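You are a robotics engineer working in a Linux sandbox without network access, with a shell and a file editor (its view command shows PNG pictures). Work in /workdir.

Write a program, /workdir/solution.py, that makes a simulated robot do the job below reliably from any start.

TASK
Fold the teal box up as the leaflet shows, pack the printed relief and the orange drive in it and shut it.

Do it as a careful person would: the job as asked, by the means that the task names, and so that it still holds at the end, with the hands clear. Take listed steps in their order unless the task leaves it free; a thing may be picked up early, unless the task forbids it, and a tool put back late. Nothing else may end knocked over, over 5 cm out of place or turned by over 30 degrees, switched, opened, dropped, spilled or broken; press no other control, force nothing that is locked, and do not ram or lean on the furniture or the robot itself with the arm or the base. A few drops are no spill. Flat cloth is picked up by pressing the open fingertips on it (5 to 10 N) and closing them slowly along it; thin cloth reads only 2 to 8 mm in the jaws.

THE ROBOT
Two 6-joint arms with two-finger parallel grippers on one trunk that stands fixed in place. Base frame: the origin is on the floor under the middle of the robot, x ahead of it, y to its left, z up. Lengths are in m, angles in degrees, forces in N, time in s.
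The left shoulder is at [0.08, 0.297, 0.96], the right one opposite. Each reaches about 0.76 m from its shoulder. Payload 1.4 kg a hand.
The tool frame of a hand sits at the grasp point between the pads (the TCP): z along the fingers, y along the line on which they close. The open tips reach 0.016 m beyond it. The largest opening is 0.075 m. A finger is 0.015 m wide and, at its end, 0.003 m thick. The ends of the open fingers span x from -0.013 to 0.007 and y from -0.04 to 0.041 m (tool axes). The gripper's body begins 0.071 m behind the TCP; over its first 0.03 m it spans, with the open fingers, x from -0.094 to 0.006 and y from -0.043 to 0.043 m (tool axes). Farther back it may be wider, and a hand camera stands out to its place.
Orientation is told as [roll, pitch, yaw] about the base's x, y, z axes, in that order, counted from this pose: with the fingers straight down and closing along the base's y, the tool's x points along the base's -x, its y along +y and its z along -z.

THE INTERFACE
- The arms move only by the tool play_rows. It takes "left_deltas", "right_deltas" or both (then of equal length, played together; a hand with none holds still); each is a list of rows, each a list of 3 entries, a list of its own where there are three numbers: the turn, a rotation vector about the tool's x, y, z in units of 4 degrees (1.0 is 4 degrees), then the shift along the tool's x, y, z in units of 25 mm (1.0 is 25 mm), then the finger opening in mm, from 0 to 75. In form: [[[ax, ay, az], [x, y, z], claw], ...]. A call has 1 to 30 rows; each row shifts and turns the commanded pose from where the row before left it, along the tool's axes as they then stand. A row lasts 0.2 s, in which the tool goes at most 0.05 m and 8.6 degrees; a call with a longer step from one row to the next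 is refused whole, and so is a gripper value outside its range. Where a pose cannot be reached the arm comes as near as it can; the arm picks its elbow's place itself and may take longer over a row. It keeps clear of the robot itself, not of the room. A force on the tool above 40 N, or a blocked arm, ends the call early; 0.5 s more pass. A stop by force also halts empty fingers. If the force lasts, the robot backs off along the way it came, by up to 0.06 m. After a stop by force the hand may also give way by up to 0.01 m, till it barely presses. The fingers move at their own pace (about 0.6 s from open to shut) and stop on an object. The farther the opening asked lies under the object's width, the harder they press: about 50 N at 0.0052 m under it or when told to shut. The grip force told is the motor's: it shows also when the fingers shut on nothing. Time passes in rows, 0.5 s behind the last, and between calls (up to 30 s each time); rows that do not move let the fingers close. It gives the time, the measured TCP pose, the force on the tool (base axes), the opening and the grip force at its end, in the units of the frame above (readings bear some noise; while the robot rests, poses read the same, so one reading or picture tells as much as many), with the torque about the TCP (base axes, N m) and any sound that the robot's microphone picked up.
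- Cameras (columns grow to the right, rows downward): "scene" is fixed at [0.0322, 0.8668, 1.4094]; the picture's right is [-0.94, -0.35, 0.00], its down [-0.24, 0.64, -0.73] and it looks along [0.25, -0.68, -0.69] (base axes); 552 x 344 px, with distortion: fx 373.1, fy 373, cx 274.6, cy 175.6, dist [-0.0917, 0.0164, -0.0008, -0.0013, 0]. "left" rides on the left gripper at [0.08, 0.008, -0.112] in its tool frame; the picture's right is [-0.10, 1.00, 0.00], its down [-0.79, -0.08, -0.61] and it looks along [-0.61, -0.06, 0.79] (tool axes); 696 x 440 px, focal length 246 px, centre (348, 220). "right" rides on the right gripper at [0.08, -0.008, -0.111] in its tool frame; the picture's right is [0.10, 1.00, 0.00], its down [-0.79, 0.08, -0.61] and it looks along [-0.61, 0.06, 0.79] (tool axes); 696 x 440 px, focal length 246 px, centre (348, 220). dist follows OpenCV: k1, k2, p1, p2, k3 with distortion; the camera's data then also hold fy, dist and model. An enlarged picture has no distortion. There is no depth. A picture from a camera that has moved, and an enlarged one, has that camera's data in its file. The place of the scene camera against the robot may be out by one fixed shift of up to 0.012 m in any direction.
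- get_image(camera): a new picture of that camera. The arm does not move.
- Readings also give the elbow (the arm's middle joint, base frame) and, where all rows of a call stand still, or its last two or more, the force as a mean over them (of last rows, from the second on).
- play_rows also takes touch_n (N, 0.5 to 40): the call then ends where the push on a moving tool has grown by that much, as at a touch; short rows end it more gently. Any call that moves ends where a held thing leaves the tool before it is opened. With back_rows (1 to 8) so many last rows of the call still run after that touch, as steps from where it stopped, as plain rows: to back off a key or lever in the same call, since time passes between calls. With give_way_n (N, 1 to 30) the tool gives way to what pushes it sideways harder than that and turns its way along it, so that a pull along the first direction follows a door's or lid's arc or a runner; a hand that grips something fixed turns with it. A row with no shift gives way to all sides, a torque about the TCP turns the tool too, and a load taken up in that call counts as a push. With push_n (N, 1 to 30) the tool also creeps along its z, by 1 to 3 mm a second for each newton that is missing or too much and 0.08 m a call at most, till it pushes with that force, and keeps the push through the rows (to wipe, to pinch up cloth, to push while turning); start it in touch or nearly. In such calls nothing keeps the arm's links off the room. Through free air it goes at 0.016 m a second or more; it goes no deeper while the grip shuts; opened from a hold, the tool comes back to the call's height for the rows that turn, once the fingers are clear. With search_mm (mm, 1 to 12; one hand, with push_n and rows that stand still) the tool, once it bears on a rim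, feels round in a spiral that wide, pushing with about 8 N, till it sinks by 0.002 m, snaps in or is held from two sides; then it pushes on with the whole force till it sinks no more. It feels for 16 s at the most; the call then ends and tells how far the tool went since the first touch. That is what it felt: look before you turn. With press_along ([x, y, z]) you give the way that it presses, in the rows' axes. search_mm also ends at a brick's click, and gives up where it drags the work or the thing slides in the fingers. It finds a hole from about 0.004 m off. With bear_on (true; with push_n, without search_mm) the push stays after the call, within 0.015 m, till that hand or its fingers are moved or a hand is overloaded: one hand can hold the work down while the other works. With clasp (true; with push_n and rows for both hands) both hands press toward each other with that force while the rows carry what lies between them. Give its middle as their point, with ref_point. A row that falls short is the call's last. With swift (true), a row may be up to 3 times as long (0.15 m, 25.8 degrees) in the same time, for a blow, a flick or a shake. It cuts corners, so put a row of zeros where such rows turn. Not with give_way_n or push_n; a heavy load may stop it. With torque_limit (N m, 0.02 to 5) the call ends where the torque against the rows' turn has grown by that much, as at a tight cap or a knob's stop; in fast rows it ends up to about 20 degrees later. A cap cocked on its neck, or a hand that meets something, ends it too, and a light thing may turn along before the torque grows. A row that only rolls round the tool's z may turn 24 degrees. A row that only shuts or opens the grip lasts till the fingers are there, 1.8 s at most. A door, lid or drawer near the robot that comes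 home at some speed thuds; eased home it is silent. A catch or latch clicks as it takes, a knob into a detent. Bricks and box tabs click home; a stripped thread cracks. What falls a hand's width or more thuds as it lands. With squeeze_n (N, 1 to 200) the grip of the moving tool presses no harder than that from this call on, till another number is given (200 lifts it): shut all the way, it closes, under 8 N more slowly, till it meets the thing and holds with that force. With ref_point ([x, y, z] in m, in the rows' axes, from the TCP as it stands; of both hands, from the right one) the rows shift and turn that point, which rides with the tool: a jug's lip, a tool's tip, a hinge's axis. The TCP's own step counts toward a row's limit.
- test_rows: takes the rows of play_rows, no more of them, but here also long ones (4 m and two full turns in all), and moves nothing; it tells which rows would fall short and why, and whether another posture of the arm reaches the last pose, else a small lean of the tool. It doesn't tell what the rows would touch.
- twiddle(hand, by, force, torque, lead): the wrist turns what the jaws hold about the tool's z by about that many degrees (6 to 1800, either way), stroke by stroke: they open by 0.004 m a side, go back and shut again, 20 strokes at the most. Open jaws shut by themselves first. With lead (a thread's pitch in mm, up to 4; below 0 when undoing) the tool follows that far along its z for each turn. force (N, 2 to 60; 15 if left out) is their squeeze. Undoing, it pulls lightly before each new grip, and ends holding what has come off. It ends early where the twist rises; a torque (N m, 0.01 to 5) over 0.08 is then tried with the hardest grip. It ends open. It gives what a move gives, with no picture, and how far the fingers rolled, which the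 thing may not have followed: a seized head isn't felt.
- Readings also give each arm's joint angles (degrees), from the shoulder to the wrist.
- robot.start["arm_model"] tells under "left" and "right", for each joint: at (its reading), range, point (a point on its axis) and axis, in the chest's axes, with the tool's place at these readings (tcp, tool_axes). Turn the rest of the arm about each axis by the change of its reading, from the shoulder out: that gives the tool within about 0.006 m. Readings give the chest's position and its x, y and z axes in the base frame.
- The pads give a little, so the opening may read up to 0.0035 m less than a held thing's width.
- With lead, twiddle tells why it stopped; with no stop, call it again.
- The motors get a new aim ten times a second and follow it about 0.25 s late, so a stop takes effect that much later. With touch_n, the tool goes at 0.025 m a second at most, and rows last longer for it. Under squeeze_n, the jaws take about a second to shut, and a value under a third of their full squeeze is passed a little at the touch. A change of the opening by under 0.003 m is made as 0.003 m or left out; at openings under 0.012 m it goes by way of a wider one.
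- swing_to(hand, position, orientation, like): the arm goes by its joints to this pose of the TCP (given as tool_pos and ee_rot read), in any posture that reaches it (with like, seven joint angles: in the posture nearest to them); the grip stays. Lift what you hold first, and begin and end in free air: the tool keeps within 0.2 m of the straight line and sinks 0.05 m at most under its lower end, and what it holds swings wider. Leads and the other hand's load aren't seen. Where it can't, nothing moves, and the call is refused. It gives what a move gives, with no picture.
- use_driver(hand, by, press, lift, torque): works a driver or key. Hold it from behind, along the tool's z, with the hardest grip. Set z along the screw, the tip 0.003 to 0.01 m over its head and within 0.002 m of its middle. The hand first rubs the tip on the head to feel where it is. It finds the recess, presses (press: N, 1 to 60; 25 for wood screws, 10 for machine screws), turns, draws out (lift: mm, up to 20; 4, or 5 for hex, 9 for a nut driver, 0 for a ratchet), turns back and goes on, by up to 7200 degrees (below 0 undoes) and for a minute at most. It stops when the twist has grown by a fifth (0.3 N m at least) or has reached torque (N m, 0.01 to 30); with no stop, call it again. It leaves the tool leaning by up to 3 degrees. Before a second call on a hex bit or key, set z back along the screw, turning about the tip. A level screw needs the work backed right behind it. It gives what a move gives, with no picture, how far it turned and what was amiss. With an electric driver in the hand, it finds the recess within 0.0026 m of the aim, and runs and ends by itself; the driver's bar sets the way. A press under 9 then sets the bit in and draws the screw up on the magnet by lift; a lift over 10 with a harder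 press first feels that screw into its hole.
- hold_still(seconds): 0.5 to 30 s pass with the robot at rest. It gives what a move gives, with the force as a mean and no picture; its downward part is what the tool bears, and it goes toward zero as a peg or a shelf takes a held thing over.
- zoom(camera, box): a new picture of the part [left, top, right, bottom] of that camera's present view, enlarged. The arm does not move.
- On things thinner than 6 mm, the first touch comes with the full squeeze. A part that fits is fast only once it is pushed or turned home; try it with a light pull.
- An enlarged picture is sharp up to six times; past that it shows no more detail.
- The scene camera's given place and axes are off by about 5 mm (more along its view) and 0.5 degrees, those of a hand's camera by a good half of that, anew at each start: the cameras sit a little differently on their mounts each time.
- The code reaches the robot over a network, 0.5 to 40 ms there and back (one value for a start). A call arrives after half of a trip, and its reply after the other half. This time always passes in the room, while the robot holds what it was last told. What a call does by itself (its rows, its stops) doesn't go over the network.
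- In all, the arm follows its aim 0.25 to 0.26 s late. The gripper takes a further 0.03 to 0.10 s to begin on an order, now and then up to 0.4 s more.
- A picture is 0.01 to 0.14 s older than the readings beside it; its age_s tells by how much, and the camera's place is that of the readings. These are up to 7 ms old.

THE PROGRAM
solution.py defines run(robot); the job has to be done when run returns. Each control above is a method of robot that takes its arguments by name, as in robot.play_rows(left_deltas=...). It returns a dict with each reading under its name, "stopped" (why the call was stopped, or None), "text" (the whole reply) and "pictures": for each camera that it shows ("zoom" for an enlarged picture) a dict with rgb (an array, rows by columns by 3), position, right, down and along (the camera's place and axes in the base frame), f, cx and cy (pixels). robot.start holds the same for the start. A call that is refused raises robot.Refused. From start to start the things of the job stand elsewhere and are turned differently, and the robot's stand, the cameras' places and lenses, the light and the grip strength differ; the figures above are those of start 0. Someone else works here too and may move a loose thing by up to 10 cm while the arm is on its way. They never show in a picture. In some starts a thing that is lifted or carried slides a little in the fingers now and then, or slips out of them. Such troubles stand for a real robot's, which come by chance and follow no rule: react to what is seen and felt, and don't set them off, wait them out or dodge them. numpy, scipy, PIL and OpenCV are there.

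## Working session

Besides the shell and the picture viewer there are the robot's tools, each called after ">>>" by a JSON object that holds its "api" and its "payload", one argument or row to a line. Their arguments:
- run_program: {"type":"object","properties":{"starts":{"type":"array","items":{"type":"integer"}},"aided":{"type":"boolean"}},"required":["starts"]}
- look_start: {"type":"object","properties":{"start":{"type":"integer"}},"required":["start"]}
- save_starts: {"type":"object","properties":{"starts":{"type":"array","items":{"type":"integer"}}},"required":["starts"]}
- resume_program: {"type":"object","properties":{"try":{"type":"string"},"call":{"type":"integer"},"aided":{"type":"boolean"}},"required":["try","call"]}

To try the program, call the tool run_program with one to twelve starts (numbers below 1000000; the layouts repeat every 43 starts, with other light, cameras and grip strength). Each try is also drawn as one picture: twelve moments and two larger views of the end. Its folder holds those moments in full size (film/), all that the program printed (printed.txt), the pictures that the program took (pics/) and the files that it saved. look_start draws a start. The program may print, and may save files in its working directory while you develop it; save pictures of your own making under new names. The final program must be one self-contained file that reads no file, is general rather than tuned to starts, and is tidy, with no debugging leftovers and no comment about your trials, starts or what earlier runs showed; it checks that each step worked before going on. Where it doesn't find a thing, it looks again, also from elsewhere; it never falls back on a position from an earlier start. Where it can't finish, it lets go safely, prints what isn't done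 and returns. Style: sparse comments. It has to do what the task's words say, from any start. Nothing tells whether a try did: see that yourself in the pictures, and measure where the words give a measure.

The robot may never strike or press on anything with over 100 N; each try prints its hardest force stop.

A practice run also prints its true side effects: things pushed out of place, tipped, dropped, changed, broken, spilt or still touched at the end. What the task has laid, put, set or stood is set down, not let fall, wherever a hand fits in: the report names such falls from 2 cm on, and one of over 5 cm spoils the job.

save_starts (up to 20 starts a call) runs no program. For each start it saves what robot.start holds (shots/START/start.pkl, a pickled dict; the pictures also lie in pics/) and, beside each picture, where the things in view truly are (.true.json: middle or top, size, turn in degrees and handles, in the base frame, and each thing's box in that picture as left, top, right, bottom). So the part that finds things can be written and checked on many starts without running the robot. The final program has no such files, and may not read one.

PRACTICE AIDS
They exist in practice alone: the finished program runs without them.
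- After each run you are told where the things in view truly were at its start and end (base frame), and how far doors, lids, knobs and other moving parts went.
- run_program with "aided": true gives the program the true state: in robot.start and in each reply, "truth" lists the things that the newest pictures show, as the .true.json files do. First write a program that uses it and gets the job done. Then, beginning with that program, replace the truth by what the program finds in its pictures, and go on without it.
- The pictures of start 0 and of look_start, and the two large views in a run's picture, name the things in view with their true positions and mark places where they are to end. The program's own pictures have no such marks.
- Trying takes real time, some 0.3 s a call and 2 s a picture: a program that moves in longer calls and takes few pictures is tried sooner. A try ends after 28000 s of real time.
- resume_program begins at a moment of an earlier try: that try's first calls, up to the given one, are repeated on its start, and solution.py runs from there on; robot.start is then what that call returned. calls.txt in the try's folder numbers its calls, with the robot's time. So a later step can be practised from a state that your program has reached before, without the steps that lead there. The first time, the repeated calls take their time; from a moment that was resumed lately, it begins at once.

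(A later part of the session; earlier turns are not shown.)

```bash
cd /workdir; cat src/a_geom.py src/b_vision.py
```

```text
"""Folds the teal mailer, packs the relief and the drive, and shuts it. Lengths are in mm."""
import itertools

import cv2
import numpy as np
from numpy.linalg import inv, norm
from scipy.ndimage import map_coordinates
from scipy.optimize import least_squares
from scipy.spatial.transform import Rotation

TABLE = 740.0
X, Y, Z = np.eye(3)


class Trouble(Exception):
    pass


def sin(a):
    return np.sin(np.radians(a))


def cos(a):
    return np.cos(np.radians(a))


def atan2(y, x):
    return np.degrees(np.arctan2(y, x))


def wrap(a, period=360):
    return (a + period / 2) % period - period / 2


def unit(v):
    return np.asarray(v, float) / norm(v)


def rot(axis, a):
    x, y, z = axis
    K = np.array([[0, -z, y], [z, 0, -x], [-y, x, 0]])
    return np.eye(3) + sin(a) * K + (1 - cos(a)) * K @ K


def rotvec(R):
    return Rotation.from_matrix(R).as_rotvec(degrees=True)


def pose(p=(0, 0, 0), R=np.eye(3)):
    T = np.eye(4)
    T[:3, :3], T[:3, 3] = R, p
    return T


def shift(x):
    return pose(x[:3], Rotation.from_rotvec(x[3:], degrees=True).as_matrix())


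def unshift(T):
    return np.r_[T[:3, 3], rotvec(T[:3, :3])]


def apply(T, P):
    return np.asarray(P, float) @ T[:3, :3].T + T[:3, 3]


def mix(A, B, t):
    turn = shift(np.r_[0, 0, 0, t * rotvec(A[:3, :3].T @ B[:3, :3])])[:3, :3]
    return pose(A[:3, 3] + t * (B[:3, 3] - A[:3, 3]), A[:3, :3] @ turn)


def planar(x, y, yaw):
    return pose([x, y, TABLE], rot(Z, yaw))


def flat(T):
    return np.array([T[0, 3], T[1, 3], atan2(T[1, 0], T[0, 0])])


def raised(T, h):
    return pose(T[:3, 3] + h * Z, T[:3, :3])


def rpy(r, p, y):
    return rot(Z, y) @ rot(Y, p) @ rot(X, r) @ np.diag([-1.0, 1, -1])


def frame(z, x):
    y = unit(np.cross(z, x))
    return np.c_[np.cross(y, unit(z)), y, unit(z)]


def sample(image, px, fill=0.0):
    return map_coordinates(image, [px[..., 1], px[..., 0]], order=1, cval=fill)
from a_geom import *


class Picture:
    """An undistorted picture with its colour classes. Pixels count from the first pixel's middle."""

    def __init__(self, data):
        self.f = np.array([data['f'], data.get('fy', data['f'])])
        self.c = np.array([data['cx'], data['cy']]) - 0.5
        rgb = np.ascontiguousarray(data['rgb'])
        if data.get('dist') is not None:
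            K = np.array([[self.f[0], 0, self.c[0]], [0, self.f[1], self.c[1]], [0, 0, 1]])
            rgb = cv2.undistort(rgb, K, np.array(data['dist'], float))
        axes = np.array([data['right'], data['down'], data['along']]).T
        self.T = pose(1000 * np.array(data['position']), Rotation.from_matrix(axes).as_matrix())
        self.rgb, self.shown = rgb, np.ones(rgb.shape[:2], 'f4')
        r, g, b = cv2.split(cv2.GaussianBlur(rgb.astype('f4'), (0, 0), 0.5))
        self.level = 0.5 * (g + b) - 0.72 * r
        self.teal = np.clip((np.minimum(g, 1.25 * b) - r) / (g + r + 20) / 0.16 - 0.45, 0, 1)
        grey = (self.teal < 0.5) & (r - b < 0.12 * (r + b) + 6) & (r < 105)
        robot = cv2.morphologyEx(grey.astype('u1'), cv2.MORPH_OPEN, np.ones((5, 5), 'u1'))
        self.clear = 1 - cv2.dilate(robot, np.ones((3, 3), 'u1')).astype('f4')
        self.sort()

    def sort(self):
        """Tells wood and orange from the rest, by their tint against the table's."""
        r, g, b = cv2.split(cv2.GaussianBlur(self.rgb.astype('f4'), (0, 0), 0.8) + 6)
        red, yellow = np.log(r / g), np.log(g / b)
        likely = (red > 0.02) & (red < 0.42) & (yellow > 0.27) & (yellow < 0.75) & (g > 45)
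        if likely.any():
            red, yellow, g = red - np.median(red[likely]), yellow - np.median(yellow[likely]), g / np.median(g[likely])
        self.orange = (red > 0.25) & (yellow > 0.08) & (g > 0.15)
        self.wood = (red > -0.22) & (red + yellow > -0.27) & (yellow > -0.22) & (g > 0.27) & ~self.orange

    def outline(self, T, P):
        return cv2.convexHull(np.clip(self.project(T, P), -3000, 3000).astype('f4'))[:, 0]

    def hide(self, T, P, rim=5):
        cv2.fillConvexPoly(self.shown, self.outline(T, P).astype('i4'), 0)
        cv2.polylines(self.shown, [self.outline(T, P).astype('i4')], True, 0, 2 * rim)

    def project(self, T, P):
        Q = (P - T[:3, 3]) @ T[:3, :3]
        return Q[..., :2] / np.maximum(Q[..., 2:], 1) * self.f + self.c

    def rays(self, T, px):
        d = (np.asarray(px, float) - self.c) / self.f
        return np.concatenate([d, np.ones_like(d[..., :1])], -1) @ T[:3, :3].T

    def lift(self, T, px, z):
        d = self.rays(T, px)
        return T[:3, 3] + d * (z - T[2, 3]) / np.minimum(d[..., 2:], -1e-3)

    def inside(self, px, margin=3):
        return ((px > margin) & (px < np.array(self.teal.shape[::-1]) - 1 - margin)).all(-1)


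def both(half):
    return half + [(-u, v) for u, v in half[::-1]]


def blank():
    """Panels in the box's frame (u to the right, v to the lid): parent, hinge, its way out, outlines."""
    panels = {
        'base': (None, (0, 0), (0, 1), [both([(81.5, -86.6), (81.5, 86.7)])]),
        'front': ('base', (0, -86.6), (0, -1), [both([(82.2, -129.5), (82.2, -86.6)])]),
        'top': ('front', (0, -129.5), (0, -1), [both([(78.4, -136.3), (78.4, -129.5)])]),
        'inner': ('top', (0, -136.3), (0, -1), [both([(75.4, -176.6), (78.2, -136.3)])] + [
            [(s * u, v) for u, v in ((27.5, -176.6), (29, -179.5), (60, -179.5), (61.5, -176.6))] for s in (1, -1)]),
        'back': ('base', (0, 86.7), (0, 1), [both([(81, 86.7), (81, 129.7)])]),
        'lid': ('back', (0, 129.7), (0, 1), [both([(77.1, 129.7), (77.1, 292.5)])]),
        'flap': ('lid', (0, 292.5), (0, 1), [both([(71, 292.5), (60, 324.5)])])}
    for s, k in ((1, '+'), (-1, '-')):
        for name, parent, (u, v), (du, dv), outline in (
                ('side', 'base', (81.5, 0), (1, 0), [(81.5, -83.2), (123.3, -83.2), (123.3, 83.2), (81.5, 83.2)]),
                ('front ear', 'side' + k, (0, -83.2), (0, -1),
                 [(84, -83.2), (121.6, -83.2), (121.6, -121), (112, -138.4), (84, -138.4)]),
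                ('back ear', 'side' + k, (0, 83.2), (0, 1),
                 [(84, 83.2), (121.6, 83.2), (121.6, 113), (112, 132.4), (84, 132.4)]),
                ('wing', 'lid', (77.1, 0), (1, 0),
                 [(77.1, 135), (86, 138), (97, 148), (105, 160), (110.6, 172), (110.6, 270), (77.1, 283)])):
            panels[name + k] = (parent, (s * u, v), (s * du, dv), [[(s * a, b) for a, b in outline]])
    return panels


class Card:
    """The mailer as convex plates on hinges."""
    PANELS = blank()
    NAMES = list(PANELS)

    def __init__(self):
        plates = [(i, np.array(o, float)) for i, p in enumerate(self.PANELS.values()) for o in p[3]]
        self.owner = np.array([i for i, _ in plates])
        self.planes = np.tile([0, 0, 1, -1e3], (len(plates), 9, 1))
        self.cut = np.zeros((len(plates), 9), bool)
        edges = []
        for j, (i, o) in enumerate(plates):
            self.planes[j, :2] = [0, 0, 1, -3], [0, 0, -1, 0]
            for k, (a, b) in enumerate(zip(o, np.roll(o, -1, 0)), 2):
                t = unit(b - a)
                n = np.array([t[1], -t[0]])
                n *= np.sign(n @ (a - o.mean(0)))
                self.planes[j, k] = [*n, 0, -n @ a]
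                beyond = tuple((a + b) / 2 + 0.3 * n)
                self.cut[j, k] = all(cv2.pointPolygonTest(p.astype('f4'), beyond, False) < 0 for _, p in plates)
                edges += [(*(a + t * d), z, *t, 0, i, self.cut[j, k])
                          for d in np.arange(3, norm(b - a) - 2, 4) for z in (0, 3)]
        edges = np.array(edges)
        self.points, self.along = edges[:, :3], edges[:, 3:6]
        self.panel, self.sharp = edges[:, 6].astype(int), edges[:, 7] > 0

    def outlines(self):
        return [np.c_[outline, np.zeros(len(outline))] for panel in self.PANELS.values() for outline in panel[3]]

    def frames(self, angles):
        out = {None: np.eye(4)}
        for name, (parent, at, way, _) in self.PANELS.items():
            R, p = rot((way[1], -way[0], 0), angles.get(name, 0)), np.array([*at, 1.5])
            out[name] = out[parent] @ pose(p - R @ p, R)
        return np.array([out[name] for name in self.NAMES])

    def branch(self, names):
        """Tells which panels move with these hinges."""
        moved = set(names)
        for name, panel in self.PANELS.items():
            if panel[0] in moved:
                moved.add(name)
        return np.array([name in moved for name in self.NAMES])

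    def place(self, F, index):
        G = F[self.panel[index]]
        return np.einsum('nij,nj->ni', G[:, :3, :3], self.points[index]) + G[:, :3, 3]

    def cast(self, F, eye, rays, panels=None):
        """Depth of the first hit along each ray, and whether a teal face shows there."""
        depth, teal = np.full(len(rays), np.inf, 'f4'), np.zeros(len(rays), bool)
        rays = rays.T.astype('f4')
        for planes, cut, i in zip(self.planes, self.cut, self.owner):
            if panels is None or panels[i]:
                planes = planes @ inv(F[i])
                slope = planes[:, :3].astype('f4') @ rays + np.float32(1e-9)
                t = -(planes @ np.r_[eye, 1]).astype('f4')[:, None] / slope
                enter = np.where(slope < 0, t, -1)
                near = enter.max(0)
                hit = (near > 0) & (near < np.where(slope > 0, t, np.inf).min(0)) & (near < depth)
                depth[hit], teal[hit] = near[hit], ~cut[enter[:, hit].argmax(0)]
        return depth, teal

    def contour(self, pic, T, F):
        """The edge points where teal should end in the picture, and the normals out of the teal."""
        P = self.place(F, slice(None))
        px = pic.project(T, P)
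        index = np.where(pic.inside(px) & ((P - T[:3, 3]) @ T[:3, 2] > 30))[0]
        px = px[index]
        along = np.einsum('nij,nj->ni', F[self.panel[index], :3, :3], self.along[index])
        t = pic.project(T, P[index] + along) - px
        n = t[:, ::-1] * [1, -1] / (norm(t, axis=1)[:, None] + 1e-9)
        probes = px + np.array([-2, -0.12, 0.12, 2])[:, None, None] * n
        teal = self.cast(F, T[:3, 3], pic.rays(T, probes).reshape(-1, 3))[1].reshape(4, -1)
        keep = (teal[0] == teal[1]) & (teal[1] != teal[2]) & (teal[2] == teal[3])
        return index[keep], px[keep], (n * np.where(teal[1], 1, -1)[:, None])[keep]

    def slide(self, pic, T, angles, unsure, span):
        """Coarse search for the box's place on the table."""
        F = self.frames(angles)
        index, _, n = self.contour(pic, T, F)
        use = np.where(~self.branch(unsure)[self.panel[index]])[0]
        use = use[::len(use) // 220 + 1]
        P, n = self.place(F, index[use]), n[use]
        coarse = max(span / 40, 1)
        teal, n = cv2.GaussianBlur(pic.teal, (0, 0), 1.3 * coarse ** 1.5), 2.2 * coarse ** 1.5 * n
        steps = np.arange(-span, span + 0.1, 2.5 * coarse)
        grid = np.stack(np.meshgrid(steps, steps, [0.0]), -1).reshape(-1, 1, 3)
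        best = (-np.inf, T)
        for yaw in steps[len(steps) // 2 % 2::2] / 4:
            px = pic.project(T, P @ rot(Z, yaw).T + grid)
            step = sample(teal, px - n) - sample(teal, px + n)
            score = (step * sample(pic.clear, px + n)).sum(1) - 0.02 * (norm(grid[:, 0], axis=1) + 3 * abs(yaw))
            if score.max() > best[0]:
                best = (score.max(), inv(pose(grid[score.argmax(), 0], rot(Z, yaw))) @ T)
        return best[1]

    def scan(self, pic, T, angles, options):
        """Picks the set of hinge angles that paints the picture best."""
        moving = self.branch(options[0])
        frames = [self.frames({**angles, **option}) for option in options]
        region = np.zeros(pic.teal.shape, 'u1')
        for F in frames:
            px = pic.project(T, self.place(F, moving[self.panel]))
            cv2.fillConvexPoly(region, cv2.convexHull(np.clip(px, -2000, 2000).astype('i4')), 1)
        rows, cols = np.nonzero(region * (pic.clear > 0))
        pick = np.random.default_rng(0).permutation(len(rows))[:7000]
        rows, cols = rows[pick], cols[pick]
        rays, seen = pic.rays(T, np.c_[cols, rows]), pic.teal[rows, cols]
        depth, teal = self.cast(frames[0], T[:3, 3], rays, ~moving)
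        costs = []
        for F in frames:
            d, t = self.cast(F, T[:3, 3], rays, moving)
            costs.append(np.abs(np.where(d < depth, t, teal) - seen).sum())
        return options[int(np.argmin(costs))]

    def search(self, pic, T, yaws):
        """The likeliest places of the flat blank in a picture, best first."""
        cell, corner = 5.0, np.array([-100, -600])
        rows, cols = np.mgrid[:300, :230]
        px = pic.project(T, np.dstack([corner[0] + cell * cols, corner[1] + cell * rows, 0 * rows + TABLE]))
        seen = sample((2 * pic.teal - 1) * pic.clear, px).astype('f4')
        found = []
        for yaw in yaws:
            shape = np.zeros((151, 151), 'u1')
            for outline in self.outlines():
                cv2.fillConvexPoly(shape, np.int32(16 * (outline @ rot(Z, yaw)[:2].T / cell + 75)), 1, shift=4)
            pattern = 2 * shape.astype('f4') - cv2.dilate(shape, np.ones((11, 11), 'u1'))
            _, score, _, at = cv2.minMaxLoc(cv2.filter2D(seen, -1, pattern, borderType=cv2.BORDER_CONSTANT))
            found.append((score / shape.sum(), *(corner + cell * np.array(at)), yaw))
        found.sort(reverse=True)
        rivals = [f for f in found if abs(wrap(f[3] - found[0][3])) > 150]
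        return [planar(*f[1:]) for f in found[:1] + rivals[:1] if f[0] > 0.1]

    def edges(self, pic, px, n, reach):
        s = np.arange(-reach - 2, reach + 2.1, 0.5)
        line = px[:, None] + s[:, None] * n[:, None]
        level, teal, clear = sample(pic.level, line), sample(pic.teal, line), sample(pic.clear, line)
        slope = level[:, 2:-4] + level[:, 1:-5] - level[:, 4:-2] - level[:, 5:-1]
        middle, low = slope[:, 1:-1], np.minimum(teal[:, 6:-2], teal[:, 8:])
        peak = (middle >= slope[:, :-2]) & (middle >= slope[:, 2:]) & (middle > 10)
        peak &= (teal[:, :-8] > 0.7) & (low < 0.45) & (clear[:, 8:] > 0.9) & (clear[:, 4:-4] > 0.9)
        i = np.where(peak, np.abs(s[4:-4]), 99).argmin(1)
        k = np.arange(len(px))
        a, b, c = slope[k, i], slope[k, i + 1], slope[k, i + 2]
        offset = s[4:-4][i] + 0.25 * (a - c) / np.minimum(a - 2 * b + c, -1e-3)
        return px + offset[:, None] * n, peak.any(1), clear[:, len(s) // 2 - 4:len(s) // 2 + 5].min(1) > 0.9

    def refine(self, pic, T, angles, loose, reaches, spread=(20, 20, 3, 1, 1, 5)):
        """Fits the camera's place T in the box's frame and the loose hinges to the teal edges."""
        names, angles = list(loose), dict(angles)
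        prior = 1 / np.r_[spread, [loose[k] for k in names]] ** 2
        total = np.zeros(len(prior))
        for reach in reaches:
            F = self.frames(angles)
            index, px, n = self.contour(pic, T, F)
            found, ok, clear = self.edges(pic, px, n, reach)
            index, px, n, found = index[ok], px[ok], n[ok], found[ok]
            P = self.place(F, index)
            moved = [pic.project(shift(0.01 * e) @ T, P) for e in np.eye(6)]
            moved += [pic.project(T, self.place(self.frames({**angles, k: angles.get(k, 0) + 0.01}), index)) for k in names]
            J = np.array([((m - px) * n).sum(1) / 0.01 for m in moved]).T
            r0, x = ((px - found) * n).sum(1), np.zeros(len(prior))
            for _ in range(4):
                r = r0 + J @ x
                w = np.where(self.sharp[index], 1, 0.2) / (1 + (r / (0.25 * reach)) ** 2)
                H = J.T @ (J * w[:, None])
                x = -np.linalg.solve(H + np.diag(prior), J.T @ (w * r0) + prior * total)
            total += x
            T = shift(x[:6]) @ T
            angles.update({k: angles.get(k, 0) + d for k, d in zip(names, x[6:])})
        good = np.abs(r0 + J @ x) < 1
        sd = np.sqrt(np.diag(inv(H + np.diag(prior))))
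        return dict(T=T, angles=angles, count=good.sum(), share=good.sum() / max(clear.sum(), 1), H=H[:6, :6],
                    sd=dict(zip(names, sd[6:])), spread=sd[:6])

    def track(self, pic, T, angles, scans=(), span=15, slack=2.5):
        """scans: lists of options for the hinges that may have moved far."""
        unsure = [k for options in scans for k in options[0]]
        for wide in (span, 20) if span > 40 else (span,):
            T = self.slide(pic, T, angles, unsure, wide)
        loose = {k: slack for k in angles}
        if scans:
            T = self.refine(pic, T, angles, {**loose, **{k: 20 for k in unsure}}, (4, 3))['T']
            for options in scans:
                angles = {**angles, **self.scan(pic, T, angles, options)}
        return self.refine(pic, T, angles, {**loose, **{k: 5 for k in unsure}}, (6, 4, 3, 2, 2))


CARD = Card()
```

```bash
cd /workdir; cat src/b_world.py src/c_arm.py
```

```text
from b_vision import *


def corners(xs, ys, zs):
    return np.array([(x, y, z) for x in xs for y in ys for z in zs], float)


class Ground:
    """A plan of the table: its near edge, its right end, and how much room there is at each place."""
    CELL, CORNER = 5.0, np.array([50, -700])
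    GRID = np.dstack([*(CORNER[:, None, None] + CELL * np.mgrid[:180, :290]), np.full((180, 290), TABLE)])

    def __init__(self, views, box):
        seen = wood = 0
        for pic, T in views:
            px = pic.project(T, self.GRID)
            near = 1 / (1 + (norm(self.GRID - T[:3, 3], axis=2) / 350) ** 4)
            seen, wood = seen + near * sample(pic.shown, px), wood + near * sample(pic.shown * pic.wood, px)
        card = np.zeros(self.GRID.shape[:2], 'u1')
        for outline in CARD.outlines():
            cv2.fillConvexPoly(card, np.int32(self.cells(apply(box, outline)) + 0.5), 1)
        wood, known = wood > 0.55 * seen + 1e-3, (seen > 1e-2) & (card == 0)
        x, y = self.GRID[..., 0], self.GRID[..., 1]

        def begin(region, axis):
            share = (wood & region).sum(axis) / ((known & region).sum(axis) + 5)
            return np.argmax(np.convolve(share > 0.6, np.ones(10), 'valid') > 9)

        self.edge = x[begin((y > -250) & (y < 450), 1), 0]
        self.end = y[0, begin((x > self.edge + 30) & (x < self.edge + 220), 0)]
        taken = ~wood & (cv2.dilate(card, np.ones((3, 3), 'u1')) == 0) & (x > self.edge + 120) & (y > self.end + 30)
        disc = cv2.getStructuringElement(cv2.MORPH_ELLIPSE, (19, 19))
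        blocked = cv2.dilate(cv2.morphologyEx(taken.astype('u1'), cv2.MORPH_OPEN, disc), np.ones((7, 7), 'u1')) & taken
        self.field = self.CELL * (cv2.distanceTransform(1 - blocked, cv2.DIST_L2, 5) - cv2.distanceTransform(blocked, cv2.DIST_L2, 5))

    def cells(self, P):
        return ((np.asarray(P)[..., :2] - self.CORNER) / self.CELL)[..., ::-1]

    def room(self, P):
        """Distance to the leaflet, which leans away."""
        return (sample(self.field, self.cells(P), 200) + 0.4 * (P[:, 2] - TABLE)).min()

    def support(self, P):
        return (P[:, :2] - [self.edge, self.end]).min()


class Thing:
    """A block-shaped thing to pack; its pose has x along its length."""

    def __init__(self, name, size):
        self.name, self.size, self.pose = name, size, None
        length, width, height = size
        self.corners = corners((-length / 2, length / 2), (-width / 2, width / 2), (0, height))
        self.points = corners(np.linspace(-0.5, 0.5, 13) * length, np.linspace(-0.5, 0.5, 7) * width, (0, height))

    def distance(self, T, P):
        return (np.abs(apply(inv(T), P)[:, :2]) - np.array(self.size[:2]) / 2).max(1).min()

    def evidence(self, pic):
        own = pic.orange
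        if self.name == 'drive':
            count, labels = cv2.connectedComponents(own.astype('u1'))
            filled = np.zeros(own.shape, 'u1')
            for k in np.where(np.bincount(labels.ravel()) > 40)[0][1:]:
                cv2.fillConvexPoly(filled, cv2.convexHull(np.argwhere(labels == k)[:, ::-1].astype('i4')), 1)
            own = own | (filled > 0) & ~pic.wood & (pic.teal < 0.5)
        else:
            own = ~(pic.wood | pic.orange | (pic.teal > 0.5))
        return (2 * own.astype('f4') - 1) * pic.shown

    def candidates(self, pic, T, evidence, allowed):
        plan = sample(evidence, pic.project(T, Ground.GRID + self.size[2] / 2 * Z)).astype('f4')
        yaws, scores = np.arange(0, 180, 15), []
        for yaw in yaws:
            shape = np.zeros((41, 41), 'u1')
            px = (self.corners @ rot(Z, yaw).T)[:, 1::-1] / Ground.CELL + 20
            cv2.fillConvexPoly(shape, cv2.convexHull(np.int32(16 * px)), 1, shift=4)
            pattern = 2 * shape.astype('f4') - cv2.dilate(shape, np.ones((7, 7), 'u1'))
            scores.append(cv2.filter2D(plan, -1, pattern) / np.abs(pattern).sum())
        best = np.max(scores, 0) * allowed
        for _ in range(4):
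            i, j = np.unravel_index(best.argmax(), best.shape)
            if best[i, j] > 0.3:
                yield np.r_[Ground.GRID[i, j, :2], yaws[np.argmax(scores, 0)[i, j]]]
                best[max(i - 10, 0):i + 11, max(j - 10, 0):j + 11] = 0

    def find(self, pic, T, allowed, floor=0):
        """The best match of the thing's silhouette: its quality, the share of it in view, and its pose."""
        evidence, found = self.evidence(pic), []

        def cover(p, grow=1.0):
            px = pic.outline(T, apply(raised(planar(*p), floor), self.corners * [(1 + grow) / 2, grow, 1]))
            low = np.clip(px.min(0), 0, 2000).astype(int)
            part = evidence[low[1]:max(int(px[:, 1].max()) + 2, 0), low[0]:max(int(px[:, 0].max()) + 2, 0)]
            mask = np.zeros(part.shape, 'u1')
            if part.size:
                cv2.fillConvexPoly(mask, np.int32(16 * (px - low)), 1, shift=4)
            return np.array([part[mask > 0].sum(), np.abs(part[mask > 0]).sum(), cv2.contourArea(px)])

        for p in self.candidates(pic, T, evidence, allowed):
            for step in (6, 6, 4, 4, 2, 2, 1, 1):
                p = max((p + step * d for d in corners(*[(0, -1, 1)] * 3)), key=lambda q: cover(q)[0])
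            inner, ring = cover(p), cover(p, 1.5) - cover(p, 1.15)
            quality = (inner[0] / (inner[1] + 1) - ring[0] / (ring[1] + 1)) / 2
            if inner[1] > max(0.5 * inner[2], 120):
                found.append((quality, min(inner[1] / inner[2], 1), raised(planar(*p), floor)))
        return max((f for f in found if f[0] > 0.6), key=lambda f: f[0], default=None)
from b_world import *


class Stopped(Trouble):
    pass


def aim(T, gap=None, force=(0, 0, 0), off=0):
    """A waypoint for the fingertips' middle, with a force to exert `off` along the closing line."""
    force = np.asarray(force, float)
    return T, gap, np.r_[force, np.cross(off * T[:3, 1], force)]


def moved(M, point):
    T, gap, wrench = point if isinstance(point, tuple) else aim(point)
    return M @ T, gap, (wrench.reshape(2, 3) @ M[:3, :3].T).ravel()


class Arm:
    """Kinematics of one soft arm. Forces are exerted by commanding the joints' spring deflection."""
    JOINTS = [0, 1, 3, 4, 5, 6]
    STIFF = np.radians([80e3, 80e3, 80e3, 10e3, 10e3, 10e3])
    SAG = np.array([0, 65, 80, 280, 350, 0]) * 1e-6
    PLAY = np.array([0.14, 0.02, 0.02, 0.04, 0.07, 0.08])
    LAG = np.array([0.13, 0.35, 0.3, 0.22, 0.2, 0.22])
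    MASS = np.array([1.3, 0.9, 0.45, 0.35, 0.7])
    TIP = pose([0, 0, 16])
    FINGER = np.array([(0, -6, 3), (27, -31, 6.5), (47, -49, 16), (60, -90, 27), (75, -90, 27)])

    def __init__(self, start, hand):
        model = start['arm_model'][hand]
        chest = pose(1000 * np.array(start['chest position']), np.array(start['chest axes']).T)
        self.hand, self.side = hand, 1 if hand == 'left' else -1
        self.zero, self.limits = np.array(model['at'])[self.JOINTS], np.array(model['range'], float)[self.JOINTS].T
        self.pivots = apply(chest, 1000 * np.array(model['point'])[self.JOINTS])
        self.axes = np.array([unit(chest[:3, :3] @ model['axis'][j]) for j in self.JOINTS])
        tool = Rotation.from_matrix(chest[:3, :3] @ np.array(model['tool_axes']).T).as_matrix()
        self.home = pose(apply(chest, 1000 * np.array(model['tcp'])), tool)
        self.error, self.base, self.fix = np.zeros(12), np.eye(4), np.eye(4)
        self.q, self.way = self.zero.copy(), np.zeros(6)
        self.read(start)
        self.mount = inv(self.chain(self.q)[0]) @ Picture(start['pictures'][hand]).T
        self.gap = min(self.opening, 75)
        self.adopt()

    def chain(self, q):
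        R, t, pivots, axes = np.eye(3), np.zeros(3), [], []
        for p, axis, angle in zip(self.pivots, self.axes, q - self.zero):
            pivots.append(R @ p + t)
            axes.append(R @ axis)
            turn = rot(axis, angle)
            t, R = t + R @ (p - turn @ p), R @ turn
        return pose(t, R) @ self.home, np.array(pivots), np.array(axes)

    def inverse(self, T, q):
        for _ in range(50):
            F, P, A = self.chain(q)
            miss = np.r_[T[:3, 3] - F[:3, 3], 3.5 * rotvec(T[:3, :3] @ F[:3, :3].T)]
            if norm(miss) < 0.01:
                break
            J = np.vstack([np.radians(np.cross(A, F[:3, 3] - P)).T, 3.5 * A.T])
            d = np.linalg.solve(J.T @ J + 0.003 * np.eye(6), J.T @ miss)
            last, q = q, np.clip(q + d * min(1, 23 / np.abs(d).max()), *self.limits)
            if np.abs(q - last).max() < 1e-3:
                break
        return q, norm(miss)

    def read(self, reply):
        T = pose(1000 * np.array(reply[self.hand + '_tool_pos']), rpy(*reply[self.hand + '_ee_rot']))
        q = self.inverse(T, np.array(reply[self.hand + '_joint angles'])[self.JOINTS])[0]
        self.way, self.q = np.clip(self.way + (q - self.q) / 0.2, -1, 1), q
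        self.force = np.array(reply[self.hand + '_wrist_force'])
        self.opening, self.grip = 1000 * reply[self.hand + '_finger_gap'], reply[self.hand + '_grip_force']

    def adopt(self):
        """Takes the measured posture as the commanded one."""
        self.sent, self.meant = self.q.copy(), self.q.copy()
        self.wrench, self.trim = np.zeros(6), np.zeros(6)
        self.goal = self.tip(self.meant)

    def weight(self, q):
        T, P, A = self.chain(q)
        centres = np.vstack([(P[1:5] + P[2:6]) / 2, P[5] + 40 * T[:3, 2]])
        moment = np.cumsum((centres * self.MASS[:, None])[::-1], 0)[::-1]
        lever = moment - np.cumsum(self.MASS[::-1])[::-1, None] * P[1:]
        return np.r_[0, (np.cross(lever, -9.81 * Z) * A[1:]).sum(1)]

    def bent(self):
        """The present posture with the links' give and the joints' play."""
        d = self.sent - self.q
        load = self.STIFF * np.sign(d) * np.maximum(np.abs(d) - self.LAG, 0)
        return self.q + self.SAG * (self.weight(self.q) - load) - self.PLAY * self.way

    def tip(self, q=None):
        q = self.bent() if q is None else q + self.SAG * self.weight(q)
        return self.fix @ self.base @ self.chain(q + self.error[:6])[0] @ self.TIP

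    def eye(self, q=None, error=None):
        q, error = self.bent() if q is None else q, self.error if error is None else error
        return self.base @ self.chain(q + error[:6])[0] @ self.mount @ shift(error[6:])

    def shape(self, gap):
        """Corners of the hand's convex parts, from the fingertips' middle."""
        rings = [[corners((x, 6), (s * gap / 2, s * (gap / 2 + thick)), (-h,)) for h, x, thick in self.FINGER] for s in (1, -1)]
        return [np.vstack(pair) for r in rings for pair in zip(r, r[1:])] + [corners((-94, 0), (-47, 47), (-125, -78))]

    def clearance(self, T, gap, P):
        """How far the hand and its camera stay from these points."""
        Q = apply(inv(T), P)
        x, y, h = Q[:, 0], np.abs(Q[:, 1]) - gap / 2, -Q[:, 2]
        back, thick = [np.interp(h, self.FINGER[:, 0], self.FINGER[:, k]) for k in (1, 2)]
        fingers = np.max([-h, 0.75 * (back - x), x - 6, -y, y - thick], 0)
        return min(fingers.min(), norm(Q - [80, 0, -128], axis=1).min() - 26)

    def joints(self, T, near):
        q, miss = self.inverse(inv(self.fix @ self.base) @ T @ inv(self.TIP), near)
        return q - self.error[:6] - self.SAG * self.weight(q), miss

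    def bearing(self, p):
        return atan2(*(p - self.pivots[0])[1::-1])

    def bias(self, q, wrench):
        F, P, A = self.chain(q)
        J = np.cross(A, (F @ self.TIP)[:3, 3] - P)
        bias = (J @ wrench[:3] + A @ wrench[3:]) * (1 / self.STIFF + self.SAG)
        return bias * min(1, 103 / (norm(np.radians(bias) @ J) + 1e-9))

    def posture(self, T, wrench=np.zeros(6)):
        """Joint angles for a pose, and their margin to the limits and the trunk (below zero if out of reach)."""
        turn = self.zero[0] + self.axes[0, 2] * (self.bearing(T[:3, 3]) - self.bearing(self.home[:3, 3]))
        for roll in (0, -85, 85):
            q, miss = self.joints(T, np.array([turn, 55, 80, 35, 90, roll]))
            if miss < 0.1:
                sent = q + self.bias(q, wrench)
                wrist = min(self.chain(k)[1][3:, 0].min() for k in (q, sent))
                return q, min(*(sent - self.limits[0]), *(self.limits[1] - sent), q[2] - 28, wrist - 228)
        return q, -miss

    def margin(self, *points):
        return min(self.posture(*(p[::2] if isinstance(p, tuple) else (p,)))[1] for p in points)

    def command(self, T, gap, wrench):
        """Joint command for a waypoint, with a lead against the joints' friction."""
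        q, miss = self.joints(T, self.meant)
        if miss > 12:
            raise Stopped('the %s hand cannot reach there' % self.hand)
        if np.abs(q - self.meant).max() > 1e-3:
            self.trim = (self.LAG + self.PLAY) * np.tanh((q - self.meant) / 0.15)
        self.meant, self.goal, self.gap, self.wrench = q, T, gap, wrench
        return np.r_[np.clip(q + self.trim + self.bias(q, wrench), *self.limits), gap]

    def step(self, q0, q1):
        return unshift(inv(self.chain(q0[:6])[0]) @ self.chain(q1[:6])[0])

    def miss(self):
        return (self.tip() - self.goal)[:3, 3]


class Mover:
    """Plays waypoints on the robot and keeps the arms' state."""

    def __init__(self, robot):
        self.robot = robot
        self.left, self.right = self.arms = Arm(robot.start, 'left'), Arm(robot.start, 'right')
        self.clicks = 0

    def other(self, arm):
        return self.right if arm is self.left else self.left

    def call(self, name, **arguments):
        try:
            reply = getattr(self.robot, name)(**arguments)
        except self.robot.Refused as refusal:
            raise Stopped('a call was refused: %s' % refusal)
        if 'left_tool_pos' in reply:
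            for arm in self.arms:
                arm.read(reply)
        self.clicks += str(reply.get('heard')).count('click')
        return reply

    def hold(self, seconds):
        self.call('hold_still', seconds=seconds)

    def send(self, plans, **options):
        """Turns joint commands into rows that keep within the limits of a row."""
        rows, ends = {arm: [] for arm in plans}, {arm: [] for arm in plans}
        last = {arm: np.r_[arm.sent, plan[0][6]] for arm, plan in plans.items()}
        for commands in zip(*plans.values()):
            steps = [arm.step(last[arm], c) for arm, c in zip(plans, commands)]
            n = int(max(max(norm(s[:3]) / 46, norm(s[3:]) / 8) for s in steps)) + 1
            for arm, c in zip(plans, commands):
                for q in np.linspace(last[arm], c, n + 1)[1:]:
                    s = arm.step(last[arm], q)
                    rows[arm].append([(s[3:] / 4).tolist(), (s[:3] / 25).tolist(), float(np.clip(q[6], 0, 75))])
                    ends[arm].append(q[:6])
                    last[arm] = q
        for i in range(0, len(rows[arm]), 30):
            for arm in plans:
                arm.sent = ends[arm][i:i + 30][-1]
            reply = self.call('play_rows', **{arm.hand + '_deltas': rows[arm][i:i + 30] for arm in plans}, **options)
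            if reply.get('stopped') or 'out of reach' in reply.get('text', ''):
                for arm in plans:
                    arm.adopt()
                raise Stopped('a move was cut short: %s' % (reply.get('stopped') or 'out of reach'))

    def go(self, arm, *way, pace=35, **options):
        """Moves along straight lines through the waypoints, at most `pace` mm a row."""
        plan = []
        for point in way:
            T, gap, wrench = point if isinstance(point, tuple) else aim(point)
            T0, gap0, wrench0 = arm.goal, arm.gap, arm.wrench
            gap = gap0 if gap is None else gap
            d = unshift(inv(T0) @ T)
            n = int(max(norm(d[:3]) / pace, norm(d[3:]) / 7, norm((wrench - wrench0)[:3]) / 5) - 1e-6) + 1
            for t in np.arange(1, n + 1) / n:
                plan.append(arm.command(mix(T0, T, t), gap0 + t * (gap - gap0), wrench0 + t * (wrench - wrench0)))
        self.send({arm: plan}, **options)

    def route(self, arm, T):
        """Poses on the way to T by the joints, never lower than the lower end."""
        q0, q1 = arm.meant, arm.posture(T)[0]
        fine = [arm.tip(q) for q in np.linspace(q0, q1, int(np.abs(q1 - q0).max() / 1.5) + 2)]
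        floor, way = min(fine[0][2, 3], T[2, 3]), [fine[0]]
        for P, after in zip(fine[1:], fine[2:]):
            d = unshift(inv(way[-1]) @ after)
            if norm(d[:3]) > 38 or norm(d[3:]) > 6.9:
                way.append(raised(P, max(floor - P[2, 3], 0)))
        return way[1:] + [T]

    def travel(self, arm, point, gap=None):
        T, gap = point[:2] if isinstance(point, tuple) else (point, gap)
        self.go(arm, *[aim(P, gap) for P in self.route(arm, T)], pace=44)
        self.resync(arm)

    def resync(self, arm):
        """In free air: mends the record of the command where a stop has changed it."""
        if np.abs(arm.q + arm.LAG * arm.way - arm.sent).max() > 1.3:
            goal, gap = arm.goal, arm.gap
            arm.adopt()
            arm.sent = arm.q + arm.LAG * arm.way
            self.go(arm, aim(goal, gap))

    def settle(self, arm, within=1.5):
        """In free air: trims the command until the tips are where they should be."""
        self.resync(arm)
        for _ in range(2):
            if norm(arm.miss()) > within:
                arm.trim = np.clip(arm.trim + 0.8 * (arm.meant - arm.q + arm.PLAY * arm.way), -1.1, 1.1)
                self.send({arm: [np.r_[np.clip(arm.meant + arm.trim, *arm.limits), arm.gap]]})
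```

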